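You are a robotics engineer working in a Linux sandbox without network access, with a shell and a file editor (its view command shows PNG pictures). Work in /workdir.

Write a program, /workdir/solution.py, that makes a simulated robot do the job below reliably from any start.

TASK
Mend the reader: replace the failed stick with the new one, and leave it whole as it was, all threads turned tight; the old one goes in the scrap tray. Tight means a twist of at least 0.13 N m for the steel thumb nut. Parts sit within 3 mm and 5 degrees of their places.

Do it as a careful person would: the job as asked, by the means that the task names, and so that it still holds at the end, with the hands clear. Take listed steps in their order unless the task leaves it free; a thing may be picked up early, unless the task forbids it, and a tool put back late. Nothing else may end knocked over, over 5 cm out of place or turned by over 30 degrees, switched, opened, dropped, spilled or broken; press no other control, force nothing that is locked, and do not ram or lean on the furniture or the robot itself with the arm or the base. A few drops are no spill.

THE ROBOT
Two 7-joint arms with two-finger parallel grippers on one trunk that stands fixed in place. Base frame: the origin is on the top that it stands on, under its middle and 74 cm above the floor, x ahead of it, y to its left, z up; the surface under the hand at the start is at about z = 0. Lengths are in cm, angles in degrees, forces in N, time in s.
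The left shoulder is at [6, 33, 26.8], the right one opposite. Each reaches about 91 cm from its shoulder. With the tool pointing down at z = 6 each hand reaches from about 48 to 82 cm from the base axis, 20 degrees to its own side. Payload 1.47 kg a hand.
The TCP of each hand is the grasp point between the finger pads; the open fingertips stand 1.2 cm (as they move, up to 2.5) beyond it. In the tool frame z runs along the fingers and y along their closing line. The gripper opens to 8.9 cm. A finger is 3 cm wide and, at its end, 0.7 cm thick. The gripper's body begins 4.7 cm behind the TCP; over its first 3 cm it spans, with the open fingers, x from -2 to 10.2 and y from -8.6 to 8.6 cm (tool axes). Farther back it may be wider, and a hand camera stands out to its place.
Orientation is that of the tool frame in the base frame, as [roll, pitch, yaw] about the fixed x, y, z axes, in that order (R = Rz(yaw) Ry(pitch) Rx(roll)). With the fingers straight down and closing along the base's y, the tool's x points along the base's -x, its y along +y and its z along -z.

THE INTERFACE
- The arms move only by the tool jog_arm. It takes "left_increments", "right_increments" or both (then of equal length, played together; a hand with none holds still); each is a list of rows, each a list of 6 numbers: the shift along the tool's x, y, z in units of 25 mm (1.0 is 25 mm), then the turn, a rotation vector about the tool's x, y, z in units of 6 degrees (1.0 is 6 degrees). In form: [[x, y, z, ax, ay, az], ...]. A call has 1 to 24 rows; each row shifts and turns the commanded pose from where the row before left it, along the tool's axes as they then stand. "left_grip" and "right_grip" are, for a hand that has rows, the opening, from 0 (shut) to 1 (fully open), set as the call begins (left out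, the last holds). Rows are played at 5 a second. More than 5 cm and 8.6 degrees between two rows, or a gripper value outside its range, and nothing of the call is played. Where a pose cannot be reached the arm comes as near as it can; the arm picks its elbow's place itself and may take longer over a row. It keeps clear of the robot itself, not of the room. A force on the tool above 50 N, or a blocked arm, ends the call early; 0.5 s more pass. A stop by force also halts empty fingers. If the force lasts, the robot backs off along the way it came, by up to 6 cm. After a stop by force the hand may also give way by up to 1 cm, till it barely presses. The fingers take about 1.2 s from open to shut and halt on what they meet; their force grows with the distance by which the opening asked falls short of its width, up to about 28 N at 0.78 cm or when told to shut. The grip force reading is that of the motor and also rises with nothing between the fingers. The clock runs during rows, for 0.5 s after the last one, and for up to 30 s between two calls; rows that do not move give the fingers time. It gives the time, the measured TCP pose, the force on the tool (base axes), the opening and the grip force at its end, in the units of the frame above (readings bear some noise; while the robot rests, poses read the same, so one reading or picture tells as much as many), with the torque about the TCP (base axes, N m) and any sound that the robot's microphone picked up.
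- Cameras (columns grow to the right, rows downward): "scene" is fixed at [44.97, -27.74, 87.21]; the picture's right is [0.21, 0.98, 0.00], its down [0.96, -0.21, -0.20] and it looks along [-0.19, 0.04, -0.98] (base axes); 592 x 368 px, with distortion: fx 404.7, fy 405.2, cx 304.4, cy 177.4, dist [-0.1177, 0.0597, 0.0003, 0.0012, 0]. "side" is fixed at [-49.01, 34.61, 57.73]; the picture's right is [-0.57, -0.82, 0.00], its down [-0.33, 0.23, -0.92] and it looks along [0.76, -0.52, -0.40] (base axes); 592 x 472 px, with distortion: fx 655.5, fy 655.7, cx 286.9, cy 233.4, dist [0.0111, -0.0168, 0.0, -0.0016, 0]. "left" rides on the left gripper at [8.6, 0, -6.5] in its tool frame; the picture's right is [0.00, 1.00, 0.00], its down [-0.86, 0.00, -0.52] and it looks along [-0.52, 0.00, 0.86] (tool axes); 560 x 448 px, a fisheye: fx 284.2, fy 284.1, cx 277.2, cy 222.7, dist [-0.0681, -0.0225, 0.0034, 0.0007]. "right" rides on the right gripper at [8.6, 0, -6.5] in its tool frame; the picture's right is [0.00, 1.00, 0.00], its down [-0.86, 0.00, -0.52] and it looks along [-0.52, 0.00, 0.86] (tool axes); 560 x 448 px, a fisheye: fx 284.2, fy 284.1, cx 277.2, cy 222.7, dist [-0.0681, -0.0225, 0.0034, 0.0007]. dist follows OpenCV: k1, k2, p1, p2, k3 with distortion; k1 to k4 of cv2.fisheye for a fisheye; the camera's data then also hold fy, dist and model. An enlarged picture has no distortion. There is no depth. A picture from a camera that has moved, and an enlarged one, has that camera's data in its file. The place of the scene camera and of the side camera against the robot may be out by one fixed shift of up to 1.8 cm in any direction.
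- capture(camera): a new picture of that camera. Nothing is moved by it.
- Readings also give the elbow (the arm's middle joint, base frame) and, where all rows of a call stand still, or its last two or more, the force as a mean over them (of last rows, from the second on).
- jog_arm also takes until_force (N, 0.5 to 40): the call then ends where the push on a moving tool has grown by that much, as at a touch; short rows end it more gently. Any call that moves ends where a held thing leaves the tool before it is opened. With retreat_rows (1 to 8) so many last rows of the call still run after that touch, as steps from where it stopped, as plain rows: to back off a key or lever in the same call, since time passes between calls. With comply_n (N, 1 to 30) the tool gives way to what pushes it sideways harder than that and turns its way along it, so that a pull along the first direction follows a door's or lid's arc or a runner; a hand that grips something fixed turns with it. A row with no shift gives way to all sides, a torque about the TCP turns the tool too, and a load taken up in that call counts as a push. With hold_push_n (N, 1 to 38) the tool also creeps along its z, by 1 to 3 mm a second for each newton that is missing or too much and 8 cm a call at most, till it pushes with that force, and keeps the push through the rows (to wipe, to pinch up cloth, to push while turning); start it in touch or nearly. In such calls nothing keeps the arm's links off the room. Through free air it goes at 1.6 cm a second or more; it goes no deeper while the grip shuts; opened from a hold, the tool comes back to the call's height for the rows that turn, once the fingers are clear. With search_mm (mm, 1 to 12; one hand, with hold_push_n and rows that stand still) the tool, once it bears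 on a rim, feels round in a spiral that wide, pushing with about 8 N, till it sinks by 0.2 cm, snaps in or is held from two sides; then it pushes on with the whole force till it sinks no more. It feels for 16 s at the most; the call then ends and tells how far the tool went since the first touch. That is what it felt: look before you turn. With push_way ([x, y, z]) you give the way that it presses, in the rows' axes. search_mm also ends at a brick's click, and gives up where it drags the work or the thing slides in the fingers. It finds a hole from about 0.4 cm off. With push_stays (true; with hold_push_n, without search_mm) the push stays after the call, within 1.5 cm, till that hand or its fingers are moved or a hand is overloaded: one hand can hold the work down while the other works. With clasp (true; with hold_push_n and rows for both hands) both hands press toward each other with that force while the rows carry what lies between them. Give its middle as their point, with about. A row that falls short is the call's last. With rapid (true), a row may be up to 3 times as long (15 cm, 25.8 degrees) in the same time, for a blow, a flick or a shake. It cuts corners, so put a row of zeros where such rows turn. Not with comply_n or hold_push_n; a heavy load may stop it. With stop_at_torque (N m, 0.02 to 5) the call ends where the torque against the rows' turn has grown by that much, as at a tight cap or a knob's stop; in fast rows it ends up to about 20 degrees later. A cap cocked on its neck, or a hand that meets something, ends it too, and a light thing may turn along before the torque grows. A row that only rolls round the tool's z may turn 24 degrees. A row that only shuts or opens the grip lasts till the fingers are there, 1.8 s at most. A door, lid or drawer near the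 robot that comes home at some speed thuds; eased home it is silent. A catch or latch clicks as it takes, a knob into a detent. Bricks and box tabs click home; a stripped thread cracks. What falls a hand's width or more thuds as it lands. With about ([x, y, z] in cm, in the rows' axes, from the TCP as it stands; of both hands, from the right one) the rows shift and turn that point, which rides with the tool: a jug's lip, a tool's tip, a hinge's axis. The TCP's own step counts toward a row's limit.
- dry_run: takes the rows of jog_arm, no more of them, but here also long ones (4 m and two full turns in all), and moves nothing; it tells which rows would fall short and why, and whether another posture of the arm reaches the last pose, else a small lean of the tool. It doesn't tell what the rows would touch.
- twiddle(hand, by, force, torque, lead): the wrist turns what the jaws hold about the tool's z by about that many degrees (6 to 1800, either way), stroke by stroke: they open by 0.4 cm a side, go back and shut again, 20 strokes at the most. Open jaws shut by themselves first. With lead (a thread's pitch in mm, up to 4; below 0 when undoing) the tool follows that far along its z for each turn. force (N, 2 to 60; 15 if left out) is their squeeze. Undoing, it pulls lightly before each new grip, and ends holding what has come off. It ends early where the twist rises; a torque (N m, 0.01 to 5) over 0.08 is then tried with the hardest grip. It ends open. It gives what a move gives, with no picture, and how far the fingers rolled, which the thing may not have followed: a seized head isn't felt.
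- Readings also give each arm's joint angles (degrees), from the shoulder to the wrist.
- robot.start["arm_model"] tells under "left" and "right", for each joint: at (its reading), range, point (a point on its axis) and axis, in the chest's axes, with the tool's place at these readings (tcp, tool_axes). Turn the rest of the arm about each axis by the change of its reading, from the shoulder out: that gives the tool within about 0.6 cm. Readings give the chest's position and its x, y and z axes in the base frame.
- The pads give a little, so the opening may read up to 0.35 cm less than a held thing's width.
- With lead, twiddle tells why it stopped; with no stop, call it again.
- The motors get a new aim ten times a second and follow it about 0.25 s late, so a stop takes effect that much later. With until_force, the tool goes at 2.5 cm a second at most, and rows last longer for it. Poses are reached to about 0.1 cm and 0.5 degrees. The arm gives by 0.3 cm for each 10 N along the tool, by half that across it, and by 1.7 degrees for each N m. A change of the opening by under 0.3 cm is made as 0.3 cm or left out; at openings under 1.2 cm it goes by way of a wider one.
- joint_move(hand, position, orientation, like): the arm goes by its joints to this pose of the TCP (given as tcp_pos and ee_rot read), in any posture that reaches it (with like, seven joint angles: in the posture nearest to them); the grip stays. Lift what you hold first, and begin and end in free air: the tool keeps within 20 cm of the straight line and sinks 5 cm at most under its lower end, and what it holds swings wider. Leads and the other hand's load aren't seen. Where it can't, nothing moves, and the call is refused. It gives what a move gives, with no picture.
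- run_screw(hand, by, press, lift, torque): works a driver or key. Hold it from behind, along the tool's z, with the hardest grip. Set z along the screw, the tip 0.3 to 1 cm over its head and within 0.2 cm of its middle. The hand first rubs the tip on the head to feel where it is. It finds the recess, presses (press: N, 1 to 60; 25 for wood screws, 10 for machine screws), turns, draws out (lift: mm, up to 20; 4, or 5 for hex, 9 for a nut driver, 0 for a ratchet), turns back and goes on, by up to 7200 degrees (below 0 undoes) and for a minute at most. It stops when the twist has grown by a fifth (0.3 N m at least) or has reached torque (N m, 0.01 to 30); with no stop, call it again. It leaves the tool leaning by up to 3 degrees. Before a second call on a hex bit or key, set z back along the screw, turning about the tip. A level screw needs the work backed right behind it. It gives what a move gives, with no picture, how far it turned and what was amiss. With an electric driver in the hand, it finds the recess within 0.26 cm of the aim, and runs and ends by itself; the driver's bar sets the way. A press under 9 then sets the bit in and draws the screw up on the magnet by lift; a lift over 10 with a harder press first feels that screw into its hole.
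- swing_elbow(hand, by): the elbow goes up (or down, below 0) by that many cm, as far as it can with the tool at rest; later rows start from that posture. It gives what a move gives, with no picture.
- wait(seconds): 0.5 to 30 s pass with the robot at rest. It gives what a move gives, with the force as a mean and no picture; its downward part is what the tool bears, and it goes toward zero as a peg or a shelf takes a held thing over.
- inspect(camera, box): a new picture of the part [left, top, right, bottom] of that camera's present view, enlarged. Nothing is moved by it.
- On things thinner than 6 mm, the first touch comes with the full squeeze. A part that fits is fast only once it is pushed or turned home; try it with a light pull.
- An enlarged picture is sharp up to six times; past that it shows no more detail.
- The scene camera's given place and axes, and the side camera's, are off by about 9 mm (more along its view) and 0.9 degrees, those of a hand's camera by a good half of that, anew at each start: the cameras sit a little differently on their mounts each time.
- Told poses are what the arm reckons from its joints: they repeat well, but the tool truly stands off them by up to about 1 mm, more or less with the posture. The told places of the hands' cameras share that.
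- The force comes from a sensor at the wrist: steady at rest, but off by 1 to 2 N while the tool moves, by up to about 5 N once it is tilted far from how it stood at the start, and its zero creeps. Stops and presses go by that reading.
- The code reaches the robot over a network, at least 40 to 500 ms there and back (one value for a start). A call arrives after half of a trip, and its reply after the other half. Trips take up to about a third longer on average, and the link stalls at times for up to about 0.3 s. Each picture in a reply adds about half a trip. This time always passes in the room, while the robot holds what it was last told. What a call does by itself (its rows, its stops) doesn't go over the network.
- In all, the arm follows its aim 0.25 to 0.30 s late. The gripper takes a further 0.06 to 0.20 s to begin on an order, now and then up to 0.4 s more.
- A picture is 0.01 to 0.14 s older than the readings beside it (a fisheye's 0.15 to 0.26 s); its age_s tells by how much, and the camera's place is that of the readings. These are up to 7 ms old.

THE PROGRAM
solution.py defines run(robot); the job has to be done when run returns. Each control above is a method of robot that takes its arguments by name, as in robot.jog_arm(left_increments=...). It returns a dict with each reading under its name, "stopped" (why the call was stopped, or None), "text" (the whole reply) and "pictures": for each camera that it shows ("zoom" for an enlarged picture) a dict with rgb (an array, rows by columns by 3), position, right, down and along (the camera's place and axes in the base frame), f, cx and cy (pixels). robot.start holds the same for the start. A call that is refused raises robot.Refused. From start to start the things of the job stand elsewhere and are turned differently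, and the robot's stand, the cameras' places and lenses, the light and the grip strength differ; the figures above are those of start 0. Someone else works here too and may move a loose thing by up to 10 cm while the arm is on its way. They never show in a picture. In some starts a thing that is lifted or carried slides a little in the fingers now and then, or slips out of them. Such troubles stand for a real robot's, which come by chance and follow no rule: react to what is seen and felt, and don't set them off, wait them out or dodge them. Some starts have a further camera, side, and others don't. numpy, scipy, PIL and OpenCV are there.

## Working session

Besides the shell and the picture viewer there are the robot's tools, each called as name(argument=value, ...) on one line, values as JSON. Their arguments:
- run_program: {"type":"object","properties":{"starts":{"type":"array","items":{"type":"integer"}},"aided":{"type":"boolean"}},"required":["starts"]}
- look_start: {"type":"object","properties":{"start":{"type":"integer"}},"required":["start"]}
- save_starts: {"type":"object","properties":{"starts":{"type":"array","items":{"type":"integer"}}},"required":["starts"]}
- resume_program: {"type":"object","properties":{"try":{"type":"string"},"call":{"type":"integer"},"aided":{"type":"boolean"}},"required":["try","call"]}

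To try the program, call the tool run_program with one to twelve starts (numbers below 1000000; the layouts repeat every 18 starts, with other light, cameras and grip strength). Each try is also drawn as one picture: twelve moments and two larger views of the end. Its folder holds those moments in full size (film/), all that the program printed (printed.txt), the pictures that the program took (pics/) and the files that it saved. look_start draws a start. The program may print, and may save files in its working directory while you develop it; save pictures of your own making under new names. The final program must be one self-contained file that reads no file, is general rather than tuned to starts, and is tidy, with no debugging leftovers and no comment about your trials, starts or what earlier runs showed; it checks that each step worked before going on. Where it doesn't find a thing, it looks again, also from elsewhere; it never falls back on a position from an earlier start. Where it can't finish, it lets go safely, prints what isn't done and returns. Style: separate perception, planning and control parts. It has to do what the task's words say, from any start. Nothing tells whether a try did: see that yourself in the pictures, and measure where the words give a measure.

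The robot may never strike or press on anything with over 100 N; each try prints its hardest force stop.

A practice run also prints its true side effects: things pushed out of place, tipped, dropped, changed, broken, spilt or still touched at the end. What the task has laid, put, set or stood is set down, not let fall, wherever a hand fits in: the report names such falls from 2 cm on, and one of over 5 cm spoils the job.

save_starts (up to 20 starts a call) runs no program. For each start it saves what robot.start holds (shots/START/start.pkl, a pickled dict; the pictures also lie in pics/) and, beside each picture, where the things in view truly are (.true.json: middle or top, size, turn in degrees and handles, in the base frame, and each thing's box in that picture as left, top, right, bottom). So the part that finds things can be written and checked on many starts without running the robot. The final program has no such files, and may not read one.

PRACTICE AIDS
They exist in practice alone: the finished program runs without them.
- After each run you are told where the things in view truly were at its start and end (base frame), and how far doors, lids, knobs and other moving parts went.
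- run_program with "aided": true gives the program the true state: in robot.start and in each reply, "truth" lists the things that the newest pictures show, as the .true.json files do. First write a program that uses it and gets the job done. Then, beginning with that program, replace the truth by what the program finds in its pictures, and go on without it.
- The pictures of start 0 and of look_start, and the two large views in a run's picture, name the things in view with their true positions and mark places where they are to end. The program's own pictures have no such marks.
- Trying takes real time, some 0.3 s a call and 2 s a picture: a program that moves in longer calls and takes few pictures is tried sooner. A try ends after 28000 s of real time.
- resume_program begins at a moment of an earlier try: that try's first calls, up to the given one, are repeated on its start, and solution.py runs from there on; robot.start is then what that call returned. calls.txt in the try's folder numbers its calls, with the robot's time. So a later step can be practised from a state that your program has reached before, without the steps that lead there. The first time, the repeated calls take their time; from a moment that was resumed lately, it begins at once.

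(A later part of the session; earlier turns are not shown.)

```bash
cd /workdir && wc -l src/*.py && cat src/00_head.py src/10_parts.py src/20_vision.py
```

```text
   171 src/00_head.py
   274 src/10_parts.py
   248 src/20_vision.py
   214 src/25_search.py
   131 src/27_world.py
    98 src/30_arms.py
   247 src/33_planner.py
   146 src/36_grasps.py
   236 src/40_arm.py
   184 src/43_scout.py
   222 src/46_handler.py
   333 src/50_job.py
  2504 total
"""Mends the M.2 stick reader: takes it apart, swaps the stick and builds it up again.

Lengths are in cm, angles in degrees, forces in N.  Poses are 4 x 4 matrices in the
robot's base frame.  The file has five parts: geometry, part models, perception,
planning and control; the job itself is at the end.
"""
import collections
import contextlib
import copy
import functools
import itertools

import cv2
import numpy as np
from scipy.spatial.transform import Rotation

HANDS = ("left", "right")


class Failure(Exception):
    """A step did not work."""


class Unreachable(Failure):
    """No hand gets to a pose."""


class Dropped(Failure):
    """A part has left the fingers, or the place where it was put."""


def other_hand(hand):
    return HANDS[hand == "left"]


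# ======================================================================================
# Geometry
# ======================================================================================

def shift(x=0.0, y=0.0, z=0.0):
    pose = np.eye(4)
    pose[:3, 3] = x, y, z
    return pose


def turn(x=0.0, y=0.0, z=0.0):
    """The pose of a rotation vector given in degrees."""
    pose = np.eye(4)
    pose[:3, :3] = Rotation.from_rotvec(np.radians([x, y, z])).as_matrix()
    return pose


def flat(x, y, z, yaw):
    return shift(x, y, z) @ turn(z=yaw)


def nudge(pose, step):
    """The pose moved by [x, y, z, ax, ay, az] along and about its own axes."""
    return pose @ shift(*step[:3]) @ turn(*step[3:])


def inverse(pose):
    back = np.eye(4)
    back[:3, :3] = pose[:3, :3].T
    back[:3, 3] = -pose[:3, :3].T @ pose[:3, 3]
    return back


def between(start, end):
    """The step that nudges one pose into another."""
    change = inverse(start) @ end
    return np.r_[change[:3, 3], np.degrees(Rotation.from_matrix(change[:3, :3]).as_rotvec())]


def apart(first, second):
    """Distance and angle between two poses."""
    step = between(first, second)
    return np.linalg.norm(step[:3]), np.linalg.norm(step[3:])


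def carry(pose, points):
    return np.asarray(points, float) @ pose[:3, :3].T + pose[:3, 3]


def place_of(pose):
    return pose[:3, 3].copy()


def yaw_of(pose):
    return np.degrees(np.arctan2(pose[1, 0], pose[0, 0]))


def lean_of(pose):
    """Angle between the pose's z and the vertical."""
    return np.degrees(np.arccos(np.clip(pose[2, 2], -1, 1)))


def raised(pose, height):
    return shift(z=height) @ pose


def wrap(angle):
    return (angle + 180) % 360 - 180


def unit(vectors):
    return vectors / np.maximum(np.linalg.norm(vectors, axis=-1, keepdims=True), 1e-9)


def pointing_down(azimuth, tilt=0.0):
    """A tool with its camera toward the azimuth; tilt > 0 leans the wrist to that side."""
    return turn(z=azimuth) @ turn(y=tilt) @ turn(x=180)


def rectangle(x0, x1, half):
    return np.array([[x0, -half], [x1, -half], [x1, half], [x0, half]], float)


def polygon(x, y, radius, sides=16, phase=0.0):
    angles = np.radians(phase) + np.arange(sides) * 2 * np.pi / sides
    return np.c_[x + radius * np.cos(angles), y + radius * np.sin(angles)]


class Solid:
    """A convex body, as the half spaces normal . point <= offset."""

    def __init__(self, normals, offsets):
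        self.normals, self.offsets = normals, offsets

    @classmethod
    def prism(cls, outline, bottom, top):
        sides = np.roll(outline, -1, 0) - outline
        normals = unit(np.c_[sides[:, 1], -sides[:, 0], np.zeros(len(sides))])
        offsets = (normals[:, :2] * outline).sum(1)
        return cls(np.vstack([normals, [0, 0, 1], [0, 0, -1]]), np.r_[offsets, top, -bottom])

    @classmethod
    def box(cls, x, y, z):
        return cls(np.vstack([np.eye(3), -np.eye(3)]),
                   np.array([x[1], y[1], z[1], -x[0], -y[0], -z[0]], float))

    def moved(self, pose):
        normals = self.normals @ pose[:3, :3].T
        return Solid(normals, self.offsets + normals @ pose[:3, 3])

    def grown(self, margin):
        return Solid(self.normals, self.offsets + margin)

    def distance(self, points):
        """A lower bound of each point's distance; below 0 inside."""
        return (points @ self.normals.T - self.offsets).max(-1)

    def hides(self, points, eye):
        """Whether the body lies between each point and the eye."""
        near = points @ self.normals.T - self.offsets + 0.004
        far = self.normals @ eye - self.offsets + 0.004
        slope = far - near
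        crossing = -near / np.where(np.abs(slope) < 1e-9, 1e-9, slope)
        enters = np.where(slope < 0, crossing, 0).max(1)
        leaves = np.where(slope >= 0, crossing, 1).min(1)
        return np.maximum(enters, 0) < np.minimum(leaves, 1)


class Ball:
    def __init__(self, middle, radius):
        self.middle, self.radius = middle, radius

    def hides(self, points, eye):
        """Whether the ball lies on the line from each point to the eye."""
        toward = self.middle - eye
        return unit(points - eye) @ toward > np.sqrt(max(toward @ toward - self.radius ** 2, 0))
# ======================================================================================
# Part models.  Each part's frame lies under its middle, x along it; the reader's x
# points to the socket.
# ======================================================================================

STUD_X, STUD_TOP, PLATE_TOP = 8.0, 3.9, 1.2
NUTS = ("first nut", "second nut")
SEATS = {"old stick": shift(0.6, 0, 1.4), "new stick": shift(0.6, 0, 1.4), "plug": shift(-4.2, 0, 1.62),
         "heat sink": shift(z=2.2), "hood": shift(z=2.6),
         "first nut": shift(-STUD_X, 0, 2.9), "second nut": shift(STUD_X, 0, 2.9)}
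THREAD_LENGTH = 0.5     # a nut that has run off its thread rests this much above its seat
STICK_TRAVEL = 0.57     # a stick lifts out this far behind its seat
NUT_HEIGHT, STICK_HEIGHT, PIN_LENGTH, TRAY_FLOOR = 1.1, 0.8, 0.8, 0.4


class Shape:
    """What the cameras can see of a part: edges, round rods, solids and coloured spots.

    face: the height of the face by which it is best known from above.
    repeat: the turn after which it looks the same, 0 for a round part.
    echoes: shifts along x that bring some of its edges onto others.
    telltales: the colours without which it is something else.
    """

    def __init__(self, face, repeat, spacing=0.2, echoes=(), telltales=()):
        self.face, self.repeat, self.spacing, self.echoes, self.telltales = face, repeat, spacing, echoes, telltales
        self.points, self.tangents, self.weights = np.zeros((0, 3)), np.zeros((0, 3)), np.zeros(0)
        self.rods, self.blocks, self.solids, self.spots = [], [], [], {}

    @property
    def radius(self):
        return np.linalg.norm(self.points[:, :2], axis=1).max()

    def _add(self, points, tangents, weight):
        self.points = np.vstack([self.points, points])
        self.tangents = np.vstack([self.tangents, tangents])
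        self.weights = np.r_[self.weights, np.full(len(points), weight)]

    def line(self, start, end, weight=1.0, trim=0.1):
        start, end = np.array(start, float), np.array(end, float)
        length, way = np.linalg.norm(end - start), unit(end - start)
        count = max(2, round((length - 2 * trim) / self.spacing))
        steps = trim + (np.arange(count) + 0.5) / count * (length - 2 * trim)
        self._add(start + steps[:, None] * way, np.tile(way, (count, 1)), weight)

    def loop(self, outline, z, weight=1.0, trim=0.1, sides=None):
        for side in range(len(outline)) if sides is None else sides:
            self.line([*outline[side], z], [*outline[(side + 1) % len(outline)], z], weight, trim)

    def circle(self, x, y, z, radius, weight=1.0):
        ring = polygon(0, 0, 1, max(16, round(2 * np.pi * radius / self.spacing)), 4)
        self._add(np.c_[[x, y] + radius * ring, np.full(len(ring), z)],
                  np.c_[-ring[:, 1], ring[:, 0], np.zeros(len(ring))], weight)

    def rod(self, x, y, radius, bottom, top, weight=1.0):
        self.rods.append((np.array([x, y]), radius, bottom, top, weight))
        self.block(polygon(x, y, radius - 0.005), bottom, top)

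    def block(self, outline, bottom, top):
        self.blocks.append((outline, bottom, top))
        self.solids.append(Solid.prism(outline, bottom, top))

    def slab(self, outline, bottom, top, trim=0.1):
        self.loop(outline, top, trim=trim)
        self.block(outline, bottom, top)

    def add_spots(self, colour, spots):
        self.spots[colour] = np.vstack([self.spots.get(colour, np.zeros((0, 3))), spots])

    def paint(self, colour, xs, ys, z):
        self.add_spots(colour, list(itertools.product(xs, ys, [z])))

    def paint_round(self, colour, radius, z):
        self.add_spots(colour, np.c_[polygon(0, 0, radius + 0.02, 8), np.full(8, z)])

    def corners(self):
        return np.vstack([np.c_[outline, np.full(len(outline), z)]
                          for outline, bottom, top in self.blocks for z in (bottom, top)])

    def edges_for(self, eye):
        """All edge points with their tangents and weights; a rod's sides depend on the eye."""
        points, tangents, weights = [self.points], [self.tangents], [self.weights]
        for middle, radius, bottom, top, weight in self.rods:
            toward = eye[:2] - middle
            if weight and np.linalg.norm(toward) > 4 * radius:
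                heights = np.linspace(bottom + 0.1, top - 0.1, 8)
                for side in (-1, 1):
                    angle = np.arctan2(toward[1], toward[0]) + side * np.arccos(radius / np.linalg.norm(toward))
                    foot = middle + radius * np.array([np.cos(angle), np.sin(angle)])
                    points.append(np.c_[np.tile(foot, (8, 1)), heights])
                    tangents.append(np.tile([0.0, 0.0, 1.0], (8, 1)))
                    weights.append(np.full(8, weight))
        return np.vstack(points), np.vstack(tangents), np.concatenate(weights)

    def add(self, other, pose):
        """Takes in another shape that stands upright at this pose."""
        rotation, (x, y, z) = pose[:2, :2].T, place_of(pose)
        self.points = np.vstack([self.points, carry(pose, other.points)])
        self.tangents = np.vstack([self.tangents, other.tangents @ pose[:3, :3].T])
        self.weights = np.r_[self.weights, other.weights]
        self.rods += [(middle @ rotation + [x, y], radius, bottom + z, top + z, weight)
                      for middle, radius, bottom, top, weight in other.rods]
        for outline, bottom, top in other.blocks:
            self.block(outline @ rotation + [x, y], bottom + z, top + z)
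        for colour, spots in other.spots.items():
            self.add_spots(colour, carry(pose, spots))
        if other.radius > self.radius / 2 and other.face + z > self.face:
            self.face, self.repeat = other.face + z, min(self.repeat, other.repeat)


def base_shape():
    shape = Shape(PLATE_TOP, 360)
    shape.slab(rectangle(-9.4, 9.4, 3.3), 0, PLATE_TOP - 0.01)
    shape.loop(rectangle(-3.4, 6.6, 2.4), PLATE_TOP)
    shape.slab(rectangle(4.0, 4.8, 1.3), PLATE_TOP, 1.92)
    shape.paint("blue", np.linspace(-2.5, 6, 6), (-1.9, 1.9), PLATE_TOP)
    shape.paint("grey", np.linspace(-8.5, 8.5, 6), (-2.85, 2.85), PLATE_TOP)
    for x in (-STUD_X, STUD_X):
        shape.slab(polygon(x, 0, 0.6, 6, 30), PLATE_TOP, 2.2, trim=0.05)
        shape.rod(x, 0, 0.25, 2.2, STUD_TOP - 0.15)
        shape.block(polygon(x, 0, 0.17), STUD_TOP - 0.15, STUD_TOP)
    return shape


def sink_shape():
    shape = Shape(0.4, 180)
    shape.slab(rectangle(-9, 9, 2.2), 0, 0.4, trim=0.25)
    shape.loop(rectangle(-9, 9, 2.2), 0, 0.3, trim=0.25)
    shape.loop(rectangle(-3.1, 3.1, 2.15), 1.7, 0.5, sides=(0, 2))
    shape.block(rectangle(-3.1, 3.1, 2.15), 0.4, 1.7)
    for side in (-1, 1):
        shape.circle(side * STUD_X, 0, 0.4, 0.295)
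        shape.circle(side * 4.2, 0, 0.4, 0.85)
    shape.paint("grey", (-7, -6, 6, 7), (-1.5, 1.5), 0.4)
    return shape


def hood_shape():
    shape = Shape(2.4, 180)
    shape.slab(rectangle(-5.55, 5.55, 2.4), 0, 2.4, trim=0.2)
    shape.loop(rectangle(-2, 2, 2), 2.4)
    shape.slab(rectangle(-9, 9, 1.4), 0, 0.3, trim=0.2)
    shape.loop(rectangle(-9, 9, 1.4), 0, 0.3, trim=0.2)
    for side in (-1, 1):
        shape.circle(side * STUD_X, 0, 0.3, 0.295)
    shape.paint("blue", (-4.8, -3.8, -2.8, 2.8, 3.8, 4.8), (-1.6, 0, 1.6), 2.4)
    shape.paint("dark", (-1.3, 0, 1.3), (-1.3, 0, 1.3), 2.4)
    return shape


def nut_shape():
    shape = Shape(NUT_HEIGHT, 0, spacing=0.1)
    shape.circle(0, 0, NUT_HEIGHT, 1.02, 0.5)
    shape.circle(0, 0, NUT_HEIGHT, 0.28)
    shape.block(polygon(0, 0, 1.0), 0, NUT_HEIGHT)
    shape.paint("grey", (-0.5, 0.5), (-0.5, 0.5), NUT_HEIGHT)
    return shape


def plug_shape():
    shape = Shape(1.25, 0, spacing=0.1)
    shape.circle(0, 0, 1.21, 0.735, 0.5)
    shape.circle(0, 0, 0, 0.75, 0.5)
    shape.rod(0, 0, 0.75, 0, 1.2)
    shape.block(polygon(0, 0, 0.22), -PIN_LENGTH, 0)
    shape.paint("yellow", (-0.3, 0, 0.3), (-0.3, 0, 0.3), 1.25)
    return shape


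def fallen_nut_shape():
    shape = Shape(NUT_HEIGHT, 0, spacing=0.1)
    shape.rod(0, 0, 1.06, 0.08, NUT_HEIGHT - 0.08)
    shape.block(polygon(0, 0, 0.95), 0, NUT_HEIGHT)
    for z, paint in ((0, -0.04), (NUT_HEIGHT, NUT_HEIGHT)):
        shape.circle(0, 0, z, 1.02, 0.5)
        shape.circle(0, 0, z, 0.28)
        shape.paint("grey", (-0.5, 0.5), (-0.5, 0.5), paint)
    return shape


def fallen_plug_shape():
    shape = plug_shape()
    shape.rod(0, 0, 0.25, -PIN_LENGTH, 0)
    shape.circle(0, 0, -PIN_LENGTH, 0.2, 0.5)
    for radius, z in ((0.75, 0.3), (0.75, 0.9), (0.25, -0.5)):
        shape.paint_round("yellow", radius, z)
    return shape


def stick_shape(label):
    shape = Shape(STICK_HEIGHT, 360, spacing=0.15, echoes=(-0.8, -0.4, 0.4, 0.8), telltales=(label, "copper"))
    shape.slab(rectangle(-3.37, 3.4, 1.1), 0, STICK_HEIGHT - 0.01)
    shape.loop(rectangle(-3.0, 3.0, 0.95), STICK_HEIGHT - 0.01)
    shape.loop(rectangle(-4.38, -3.37, 1.1), 0.22, sides=(0, 2, 3))
    shape.block(rectangle(-4.38, -3.37, 1.1), 0.1, 0.22)
    shape.block(rectangle(3.4, 3.82, 0.95), 0.1, 0.22)
    shape.paint(label, (-2.75, 2.75), (-0.6, 0, 0.6), STICK_HEIGHT)
    shape.paint("copper", (-3.2, 3.2), (-0.6, 0, 0.6), STICK_HEIGHT)
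    shape.paint("green", (-4.2, -3.9), (-0.7, 0, 0.7), 0.22)
    return shape


def tray_shape():
    shape = Shape(2.2, 180, spacing=0.3)
    shape.loop(rectangle(-6.5, 6.5, 3.75), 2.2, trim=1.0)
    shape.block(rectangle(-6.3, 6.3, 3.55), 0, TRAY_FLOOR)
    for side in (-1, 1):
        shape.block(rectangle(-6.4, 6.4, 0.15) + [0, side * 3.5], 0, 2.1)
        shape.block(rectangle(-0.15, 0.15, 3.6) + [side * 6.25, 0], 0, 2.1)
    shape.paint("red", np.linspace(-5.5, 5.5, 6), (-2.8, 2.8), 2.2)
    shape.paint("red", (-5.5, 5.5), (-1, 1), 2.2)
    return shape


SHAPES = {"reader": base_shape(), "heat sink": sink_shape(), "hood": hood_shape(), "plug": plug_shape(),
          "first nut": nut_shape(), "second nut": nut_shape(), "tray": tray_shape(),
          "old stick": stick_shape("red"), "new stick": stick_shape("green")}


def on_its_side(radius, height):
    """The two ways in which a round part lies with its y level and its underside toward x."""
    return [shift(z=radius) @ turn(y=-90) @ turn(z=spin) @ shift(z=-height / 2) for spin in (0, 180)]


UPRIGHT = np.eye(4)
LYING = {"plug": on_its_side(0.75, 1.25), **dict.fromkeys(NUTS, on_its_side(1.06, NUT_HEIGHT))}
FALLEN_SHAPES = {**SHAPES, "plug": fallen_plug_shape(), **dict.fromkeys(NUTS, fallen_nut_shape())}


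def rests_of(name):
    """The ways in which a part may come to rest after a fall."""
    return [UPRIGHT] + LYING.get(name, [])[:1] + [shift(z=1.25) @ turn(x=180)] * (name == "plug")


def finger_reach(opening):
    """How far the fingertips stand beyond the TCP."""
    return np.sqrt(5.5 ** 2 - (opening / 2 - 0.9) ** 2) - 3.0


def hand_boxes(opening):
    """The hand as boxes (x, y, z) in the tool frame: four for the fingers, then the rest."""
    tip, half = finger_reach(opening), opening / 2
    knuckle = 5.3 + 0.38 * opening
    boxes = []
    for side in (-1, 1):
        boxes.append(((-1.6, 1.6), sorted((side * half, side * (half + 0.75))), (tip - 4.7, tip)))
        boxes.append(((-0.9, 0.9), sorted((side * half, side * (half + 1.6))), (tip - 4.7, tip - 1.15)))
    return boxes + [((-1.8, 1.8), (-half - 2.2, half + 2.2), (-5.0, tip - 3.8)),
                    ((-1.8, 1.8), (-knuckle, knuckle), (-8.5, -4.0)),
                    ((-2.9, 2.9), (-5.2, 5.2), (-8.5, -4.7)),
                    ((-3.8, 3.8), (-5.3, 5.3), (-18.5, -8.5)),
                    ((-5.7, -3.4), (-2.2, 2.2), (-12.7, -8.5)),
                    ((3.8, 8.0), (-0.6, 0.6), (-14.0, -8.5)),
                    ((7.4, 11.2), (-1.8, 1.8), (-10.5, -6.8)),
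                    ((-3.9, 3.9), (-3.9, 3.9), (-29.5, -18.5))]


def hand_solids(tool, opening):
    return [Solid.box(*box).moved(tool) for box in hand_boxes(opening)]


def box_edges(box, spacing):
    """Points along a box's edges."""
    axes = [np.linspace(low, high, int((high - low) / spacing) + 2) for low, high in box]
    grid = np.array(list(itertools.product(*axes)))
    return grid[sum(np.isin(grid[:, k], box[k]) * 1 for k in range(3)) >= 2]


def finger_points(opening):
    return np.vstack([box_edges(box, 0.35) for box in hand_boxes(opening)[:4]])


def hand_points(opening):
    return np.vstack([box_edges(box, 1.2) for box in hand_boxes(opening)])
# ======================================================================================
# Perception
# ======================================================================================

def camera_pose(picture):
    pose = np.eye(4)
    axes = np.column_stack([picture["right"], picture["down"], picture["along"]])
    pose[:3, :3] = Rotation.from_matrix(axes).as_matrix()
    pose[:3, 3] = picture["position"]
    return pose


class View:
    """A picture, the camera that took it and the bodies that may stand in its way."""

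    def __init__(self, picture, pose, screens=(), tool=None):
        self.lens = {key: value for key, value in picture.items() if key != "rgb"}
        self.rgb = np.ascontiguousarray(picture["rgb"])
        self.pose, self.screens, self.tool = pose, list(screens), tool
        self.size = np.array(self.rgb.shape[1::-1])
        self.smooth = cv2.GaussianBlur(self.rgb.astype(np.float32), (0, 0), 1.0)

    @property
    def eye(self):
        return self.pose[:3, 3]

    def project(self, points):
        return project(self.lens, self.pose, points)

    def scale(self, point):
        """Pixels for each cm at this point."""
        return self.lens["f"] / np.linalg.norm(point - self.eye)

    def sees(self, points, solids=(), border=3):
        pixels = self.project(points)
        seen = ((pixels > border) & (pixels < self.size - 1 - border)).all(1)
        seen &= unit(points - self.eye) @ self.pose[:3, 2] > 0.45
        for solid in itertools.chain(solids, self.screens):
            seen[seen] = ~solid.hides(points[seen], self.eye)
        return seen

    def colours(self, pixels):
        """The smoothed colours at an array of pixels of shape (rows, columns, 2)."""
        return cv2.remap(self.smooth, pixels.astype(np.float32), None, cv2.INTER_LINEAR,
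                         borderMode=cv2.BORDER_REPLICATE)


def project(lens, pose, points):
    local = (points - pose[:3, 3]) @ pose[:3, :3]
    xy = local[..., :2] / np.maximum(local[..., 2:], 1e-3)
    model, k = lens.get("model"), lens.get("dist")
    if model == "fisheye":
        radius = np.maximum(np.linalg.norm(xy, axis=-1, keepdims=True), 1e-9)
        angle = np.arctan(radius)
        xy = xy / radius * angle * np.polyval([k[3], k[2], k[1], k[0], 1], angle ** 2)
    elif k is not None:
        x, y = xy[..., 0], xy[..., 1]
        square = np.minimum(x * x + y * y, 4.0)
        gain = np.polyval([k[4], k[1], k[0], 1], square)
        xy = np.stack([x * gain + 2 * k[2] * x * y + k[3] * (square + 2 * x * x),
                       y * gain + k[2] * (square + 2 * y * y) + 2 * k[3] * x * y], -1)
    return xy * [lens["f"], lens.get("fy", lens["f"])] + [lens["cx"], lens["cy"]]


class Camera:
    """Takes whole or enlarged pictures with one of the robot's cameras."""

    def __init__(self, robot, name):
        picture = robot.start["pictures"][name]
        self.robot, self.name = robot, name
        self.first = View(picture, camera_pose(picture))

    def view(self, pose, screens, points=None, tool=None):
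        """A view from this pose, enlarged to the points if there are any."""
        if points is None:
            return View(self.robot.capture(camera=self.name)["pictures"][self.name], pose, screens, tool)
        size = self.first.size
        pixels = np.clip(project(self.first.lens, pose, points), 0, size)
        low, high = pixels.min(0), pixels.max(0)
        half = np.minimum(max((high - low)[0] / 2, (high - low)[1] / 1.6, 45) * np.array([1, 0.8]), size / 2 - 1)
        middle = np.clip((low + high) / 2, half, size - half)
        box = [int(value) for value in (*(middle - half), *(middle + half))]
        return View(self.robot.inspect(camera=self.name, box=box)["pictures"]["zoom"], pose, screens, tool)


class Outline:
    """The edge points of a shape that one view shows, and the picture's contrast across them."""

    PITCH = 0.5     # pixels between the samples across an edge

    def __init__(self, view, shape, pose, reach, others=()):
        points, tangents, weights = shape.edges_for(carry(inverse(pose), view.eye))
        world = carry(pose, points)
        solids = [solid.moved(pose) for solid in shape.solids] + list(others)
        seen = view.sees(world, solids)
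        self.view, self.points, self.weights = view, points[seen], weights[seen]
        self.lengthwise = tangents[seen, 0] ** 2
        self.share = weights[seen].sum() / weights.sum()
        self.pixels = view.project(world[seen])
        along = unit(view.project(world[seen] + 0.01 * tangents[seen] @ pose[:3, :3].T) - self.pixels)
        self.normals = np.c_[-along[:, 1], along[:, 0]]
        self.half = int(np.ceil((reach + 3) / self.PITCH))
        self.offsets = np.arange(-self.half, self.half + 1) * self.PITCH
        self.contrast = np.zeros((len(self.points), len(self.offsets)), np.float32)
        if len(self.points):
            across = self.pixels[:, None] + self.offsets[None, :, None] * self.normals[:, None]
            colours = np.mean([view.colours(across + step * along[:, None]) for step in (-2, 0, 2)], 0)
            slope = np.gradient(colours, self.PITCH, axis=1)
            self.contrast = np.linalg.norm(slope, axis=2) / np.sqrt(3)

    def offsets_at(self, pose, camera=None):
        """How far each point lies across its edge, in pixels, for another pose or camera."""
        camera = self.view.pose if camera is None else camera
        pixels = project(self.view.lens, camera, carry(pose, self.points))
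        return ((pixels - self.pixels) * self.normals).sum(1)

    def rates(self, pose):
        """The change of those offsets with each of the pose's six steps."""
        here = self.offsets_at(pose)
        return np.column_stack([(self.offsets_at(nudge(pose, 0.01 * axis)) - here) / 0.01
                                for axis in np.eye(6)])

    def ridges(self, width):
        """Near 1 on an edge of the picture, falling off within that many pixels."""
        strength = self.contrast / (self.contrast + 3.0) * self.peaks()
        span = int(2 * width / self.PITCH) + 1
        spread = np.zeros_like(strength)
        padded = np.pad(strength, ((0, 0), (span, span)))
        for k in range(-span, span + 1):
            fade = np.exp(-0.5 * (k * self.PITCH / width) ** 2)
            spread = np.maximum(spread, fade * padded[:, span + k:span + k + strength.shape[1]])
        return spread

    def peaks(self):
        c = self.contrast
        found = np.zeros(c.shape, bool)
        found[:, 1:-1] = (c[:, 1:-1] >= c[:, :-2]) & (c[:, 1:-1] > c[:, 2:]) & (c[:, 1:-1] > 1.2)
        return found

    def nearest_edges(self, offsets, width):
        """For each point the offset of the likeliest edge near it, and that edge's strength."""
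        c, rows = self.contrast, np.arange(len(self.contrast))
        merit = np.sqrt(c) * self.peaks() * np.exp(-0.5 * ((self.offsets - offsets[:, None]) / width) ** 2)
        best = np.clip(merit.argmax(1), 1, c.shape[1] - 2)
        before, peak, after = c[rows, best - 1], c[rows, best], c[rows, best + 1]
        fine = 0.5 * (before - after) / np.minimum(before - 2 * peak + after, -1e-6)
        strength = np.where(merit[rows, best] > 0.02, peak / (peak + 3.0), 0)
        return self.offsets[best] + np.clip(fine, -1, 1) * self.PITCH, strength


class Fit:
    """A shape's pose, the share of its edges that was in view and the share of those found."""

    def __init__(self, pose, seen=0.0, found=0.0):
        self.pose, self.seen, self.found = pose, seen, found


def outlines_near(views, shape, pose, reach, others=()):
    """The outlines in those views that show enough of the shape, for poses up to so many cm off."""
    outlines = [Outline(view, shape, pose, 5 + 1.3 * reach * view.scale(place_of(pose)), others) for view in views]
    return [outline for outline in outlines if len(outline.points) >= 8]


def edge_scores(outlines, pose, steps, coarseness):
    """How many points each step from the pose puts on edges, blurred by that share of the steps' spread."""
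    scores = np.zeros(len(steps))
    for outline in outlines:
        offsets = outline.rates(pose).astype(np.float32) @ steps.T.astype(np.float32)
        ridges = outline.ridges(max(coarseness * offsets.std(), 1.0)) * outline.weights[:, None]
        index = np.rint(offsets / outline.PITCH).astype(np.int32) + outline.half
        scores += np.take_along_axis(ridges, np.clip(index, 0, 2 * outline.half), 1).sum(0)
    return scores


def best_on_grid(outlines, pose, spans):
    """The pose within the spans of its six steps that puts the most points on edges."""
    count = 17 if np.count_nonzero(spans) <= 3 else 11
    steps = np.array(list(itertools.product(*[np.linspace(-span, span, count) if span else [0.0] for span in spans])))
    return nudge(pose, steps[edge_scores(outlines, pose, steps, 1.6 / (count - 1)).argmax()])


def robust_weights(misses, strength, width):
    return strength / (1 + (misses / (0.5 * width)) ** 2) ** 2


def fit_shape(views, shape, guess, spans, slack=(0, 0, 0, 0, 0, 0), others=()):
    """Finds a shape near a guess.

    spans: how far to search along the guess's six steps (four of them at most).
    slack: how far the remaining steps are likely to be off.
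    """
    pose, spans = guess, np.array(spans, float)
    for lengths in (spans, spans / 3, spans / 9, 0 * spans):
        reach = np.hypot(np.linalg.norm(lengths[:3]), np.radians(max(lengths[3:])) * shape.radius)
        outlines = outlines_near(views, shape, pose, reach, others)
        if not outlines:
            return Fit(guess)
        if lengths.any():
            pose = best_on_grid(outlines, pose, lengths)
    prior = 1 / np.maximum(np.maximum(spans, slack), 1e-5) ** 2
    for width in (3.0, 2.5, 2.0, 1.5, 1.5, 1.2):
        normal, pull = np.diag(prior), -prior * between(guess, pose)
        for outline in outlines:
            offsets, rates = outline.offsets_at(pose), outline.rates(pose)
            edges, strength = outline.nearest_edges(offsets, width)
            weights = 0.3 * outline.weights * robust_weights(edges - offsets, strength, width)
            normal = normal + rates.T @ (rates * weights[:, None])
            pull = pull + rates.T @ (weights * (edges - offsets))
        pose = nudge(pose, np.linalg.solve(normal, pull))
    found, total = np.full(2, 0.5), np.ones(2)    # lengthwise edges and the others, as each may match alone
    for outline in outlines:
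        offsets = outline.offsets_at(pose)
        tolerance = max(1.2, 0.045 * outline.view.scale(place_of(pose)))
        edges, strength = outline.nearest_edges(offsets, tolerance)
        weights = outline.weights * np.array([outline.lengthwise, 1 - outline.lengthwise])
        found += weights @ ((np.abs(edges - offsets) < tolerance) & (strength > 0.35))
        total += weights.sum(1)
    return Fit(pose, max(outline.share for outline in outlines), np.sqrt(np.prod(found / total)))


def fit_mount(views, shape, poses, mount):
    """A hand camera's pose on its tool, from views of one shape at rest.

    poses: the shape's pose as each view alone gives it with the mount as it stands.
    """
    matches = []
    for view, pose in zip(views, poses):
        outline = Outline(view, shape, pose, 4)
        edges, strength = outline.nearest_edges(np.zeros(len(outline.points)), 1.5)
        matches.append((outline, edges, outline.weights * robust_weights(edges, strength, 1.5)))
    start = flat(*np.mean([place_of(pose)[:2] for pose in poses], 0), 0, yaw_of(poses[0]))

    def unpack(x):
        return nudge(mount, x[:6]), nudge(start, [x[6], x[7], 0, *x[8:]])

    def misses(x):
        camera, pose = unpack(x)
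        return np.concatenate([np.sqrt(weights) * (outline.offsets_at(pose, outline.view.tool @ camera) - edges)
                               for outline, edges, weights in matches])

    x = np.zeros(11)
    for _ in range(5):
        here = misses(x)
        rates = np.column_stack([(misses(x + 0.01 * axis) - here) / 0.01 for axis in np.eye(11)])
        x = x - np.linalg.solve(rates.T @ rates + np.eye(11), rates.T @ here + x)
    return (*unpack(x), np.sqrt(np.mean(misses(x) ** 2)))
```

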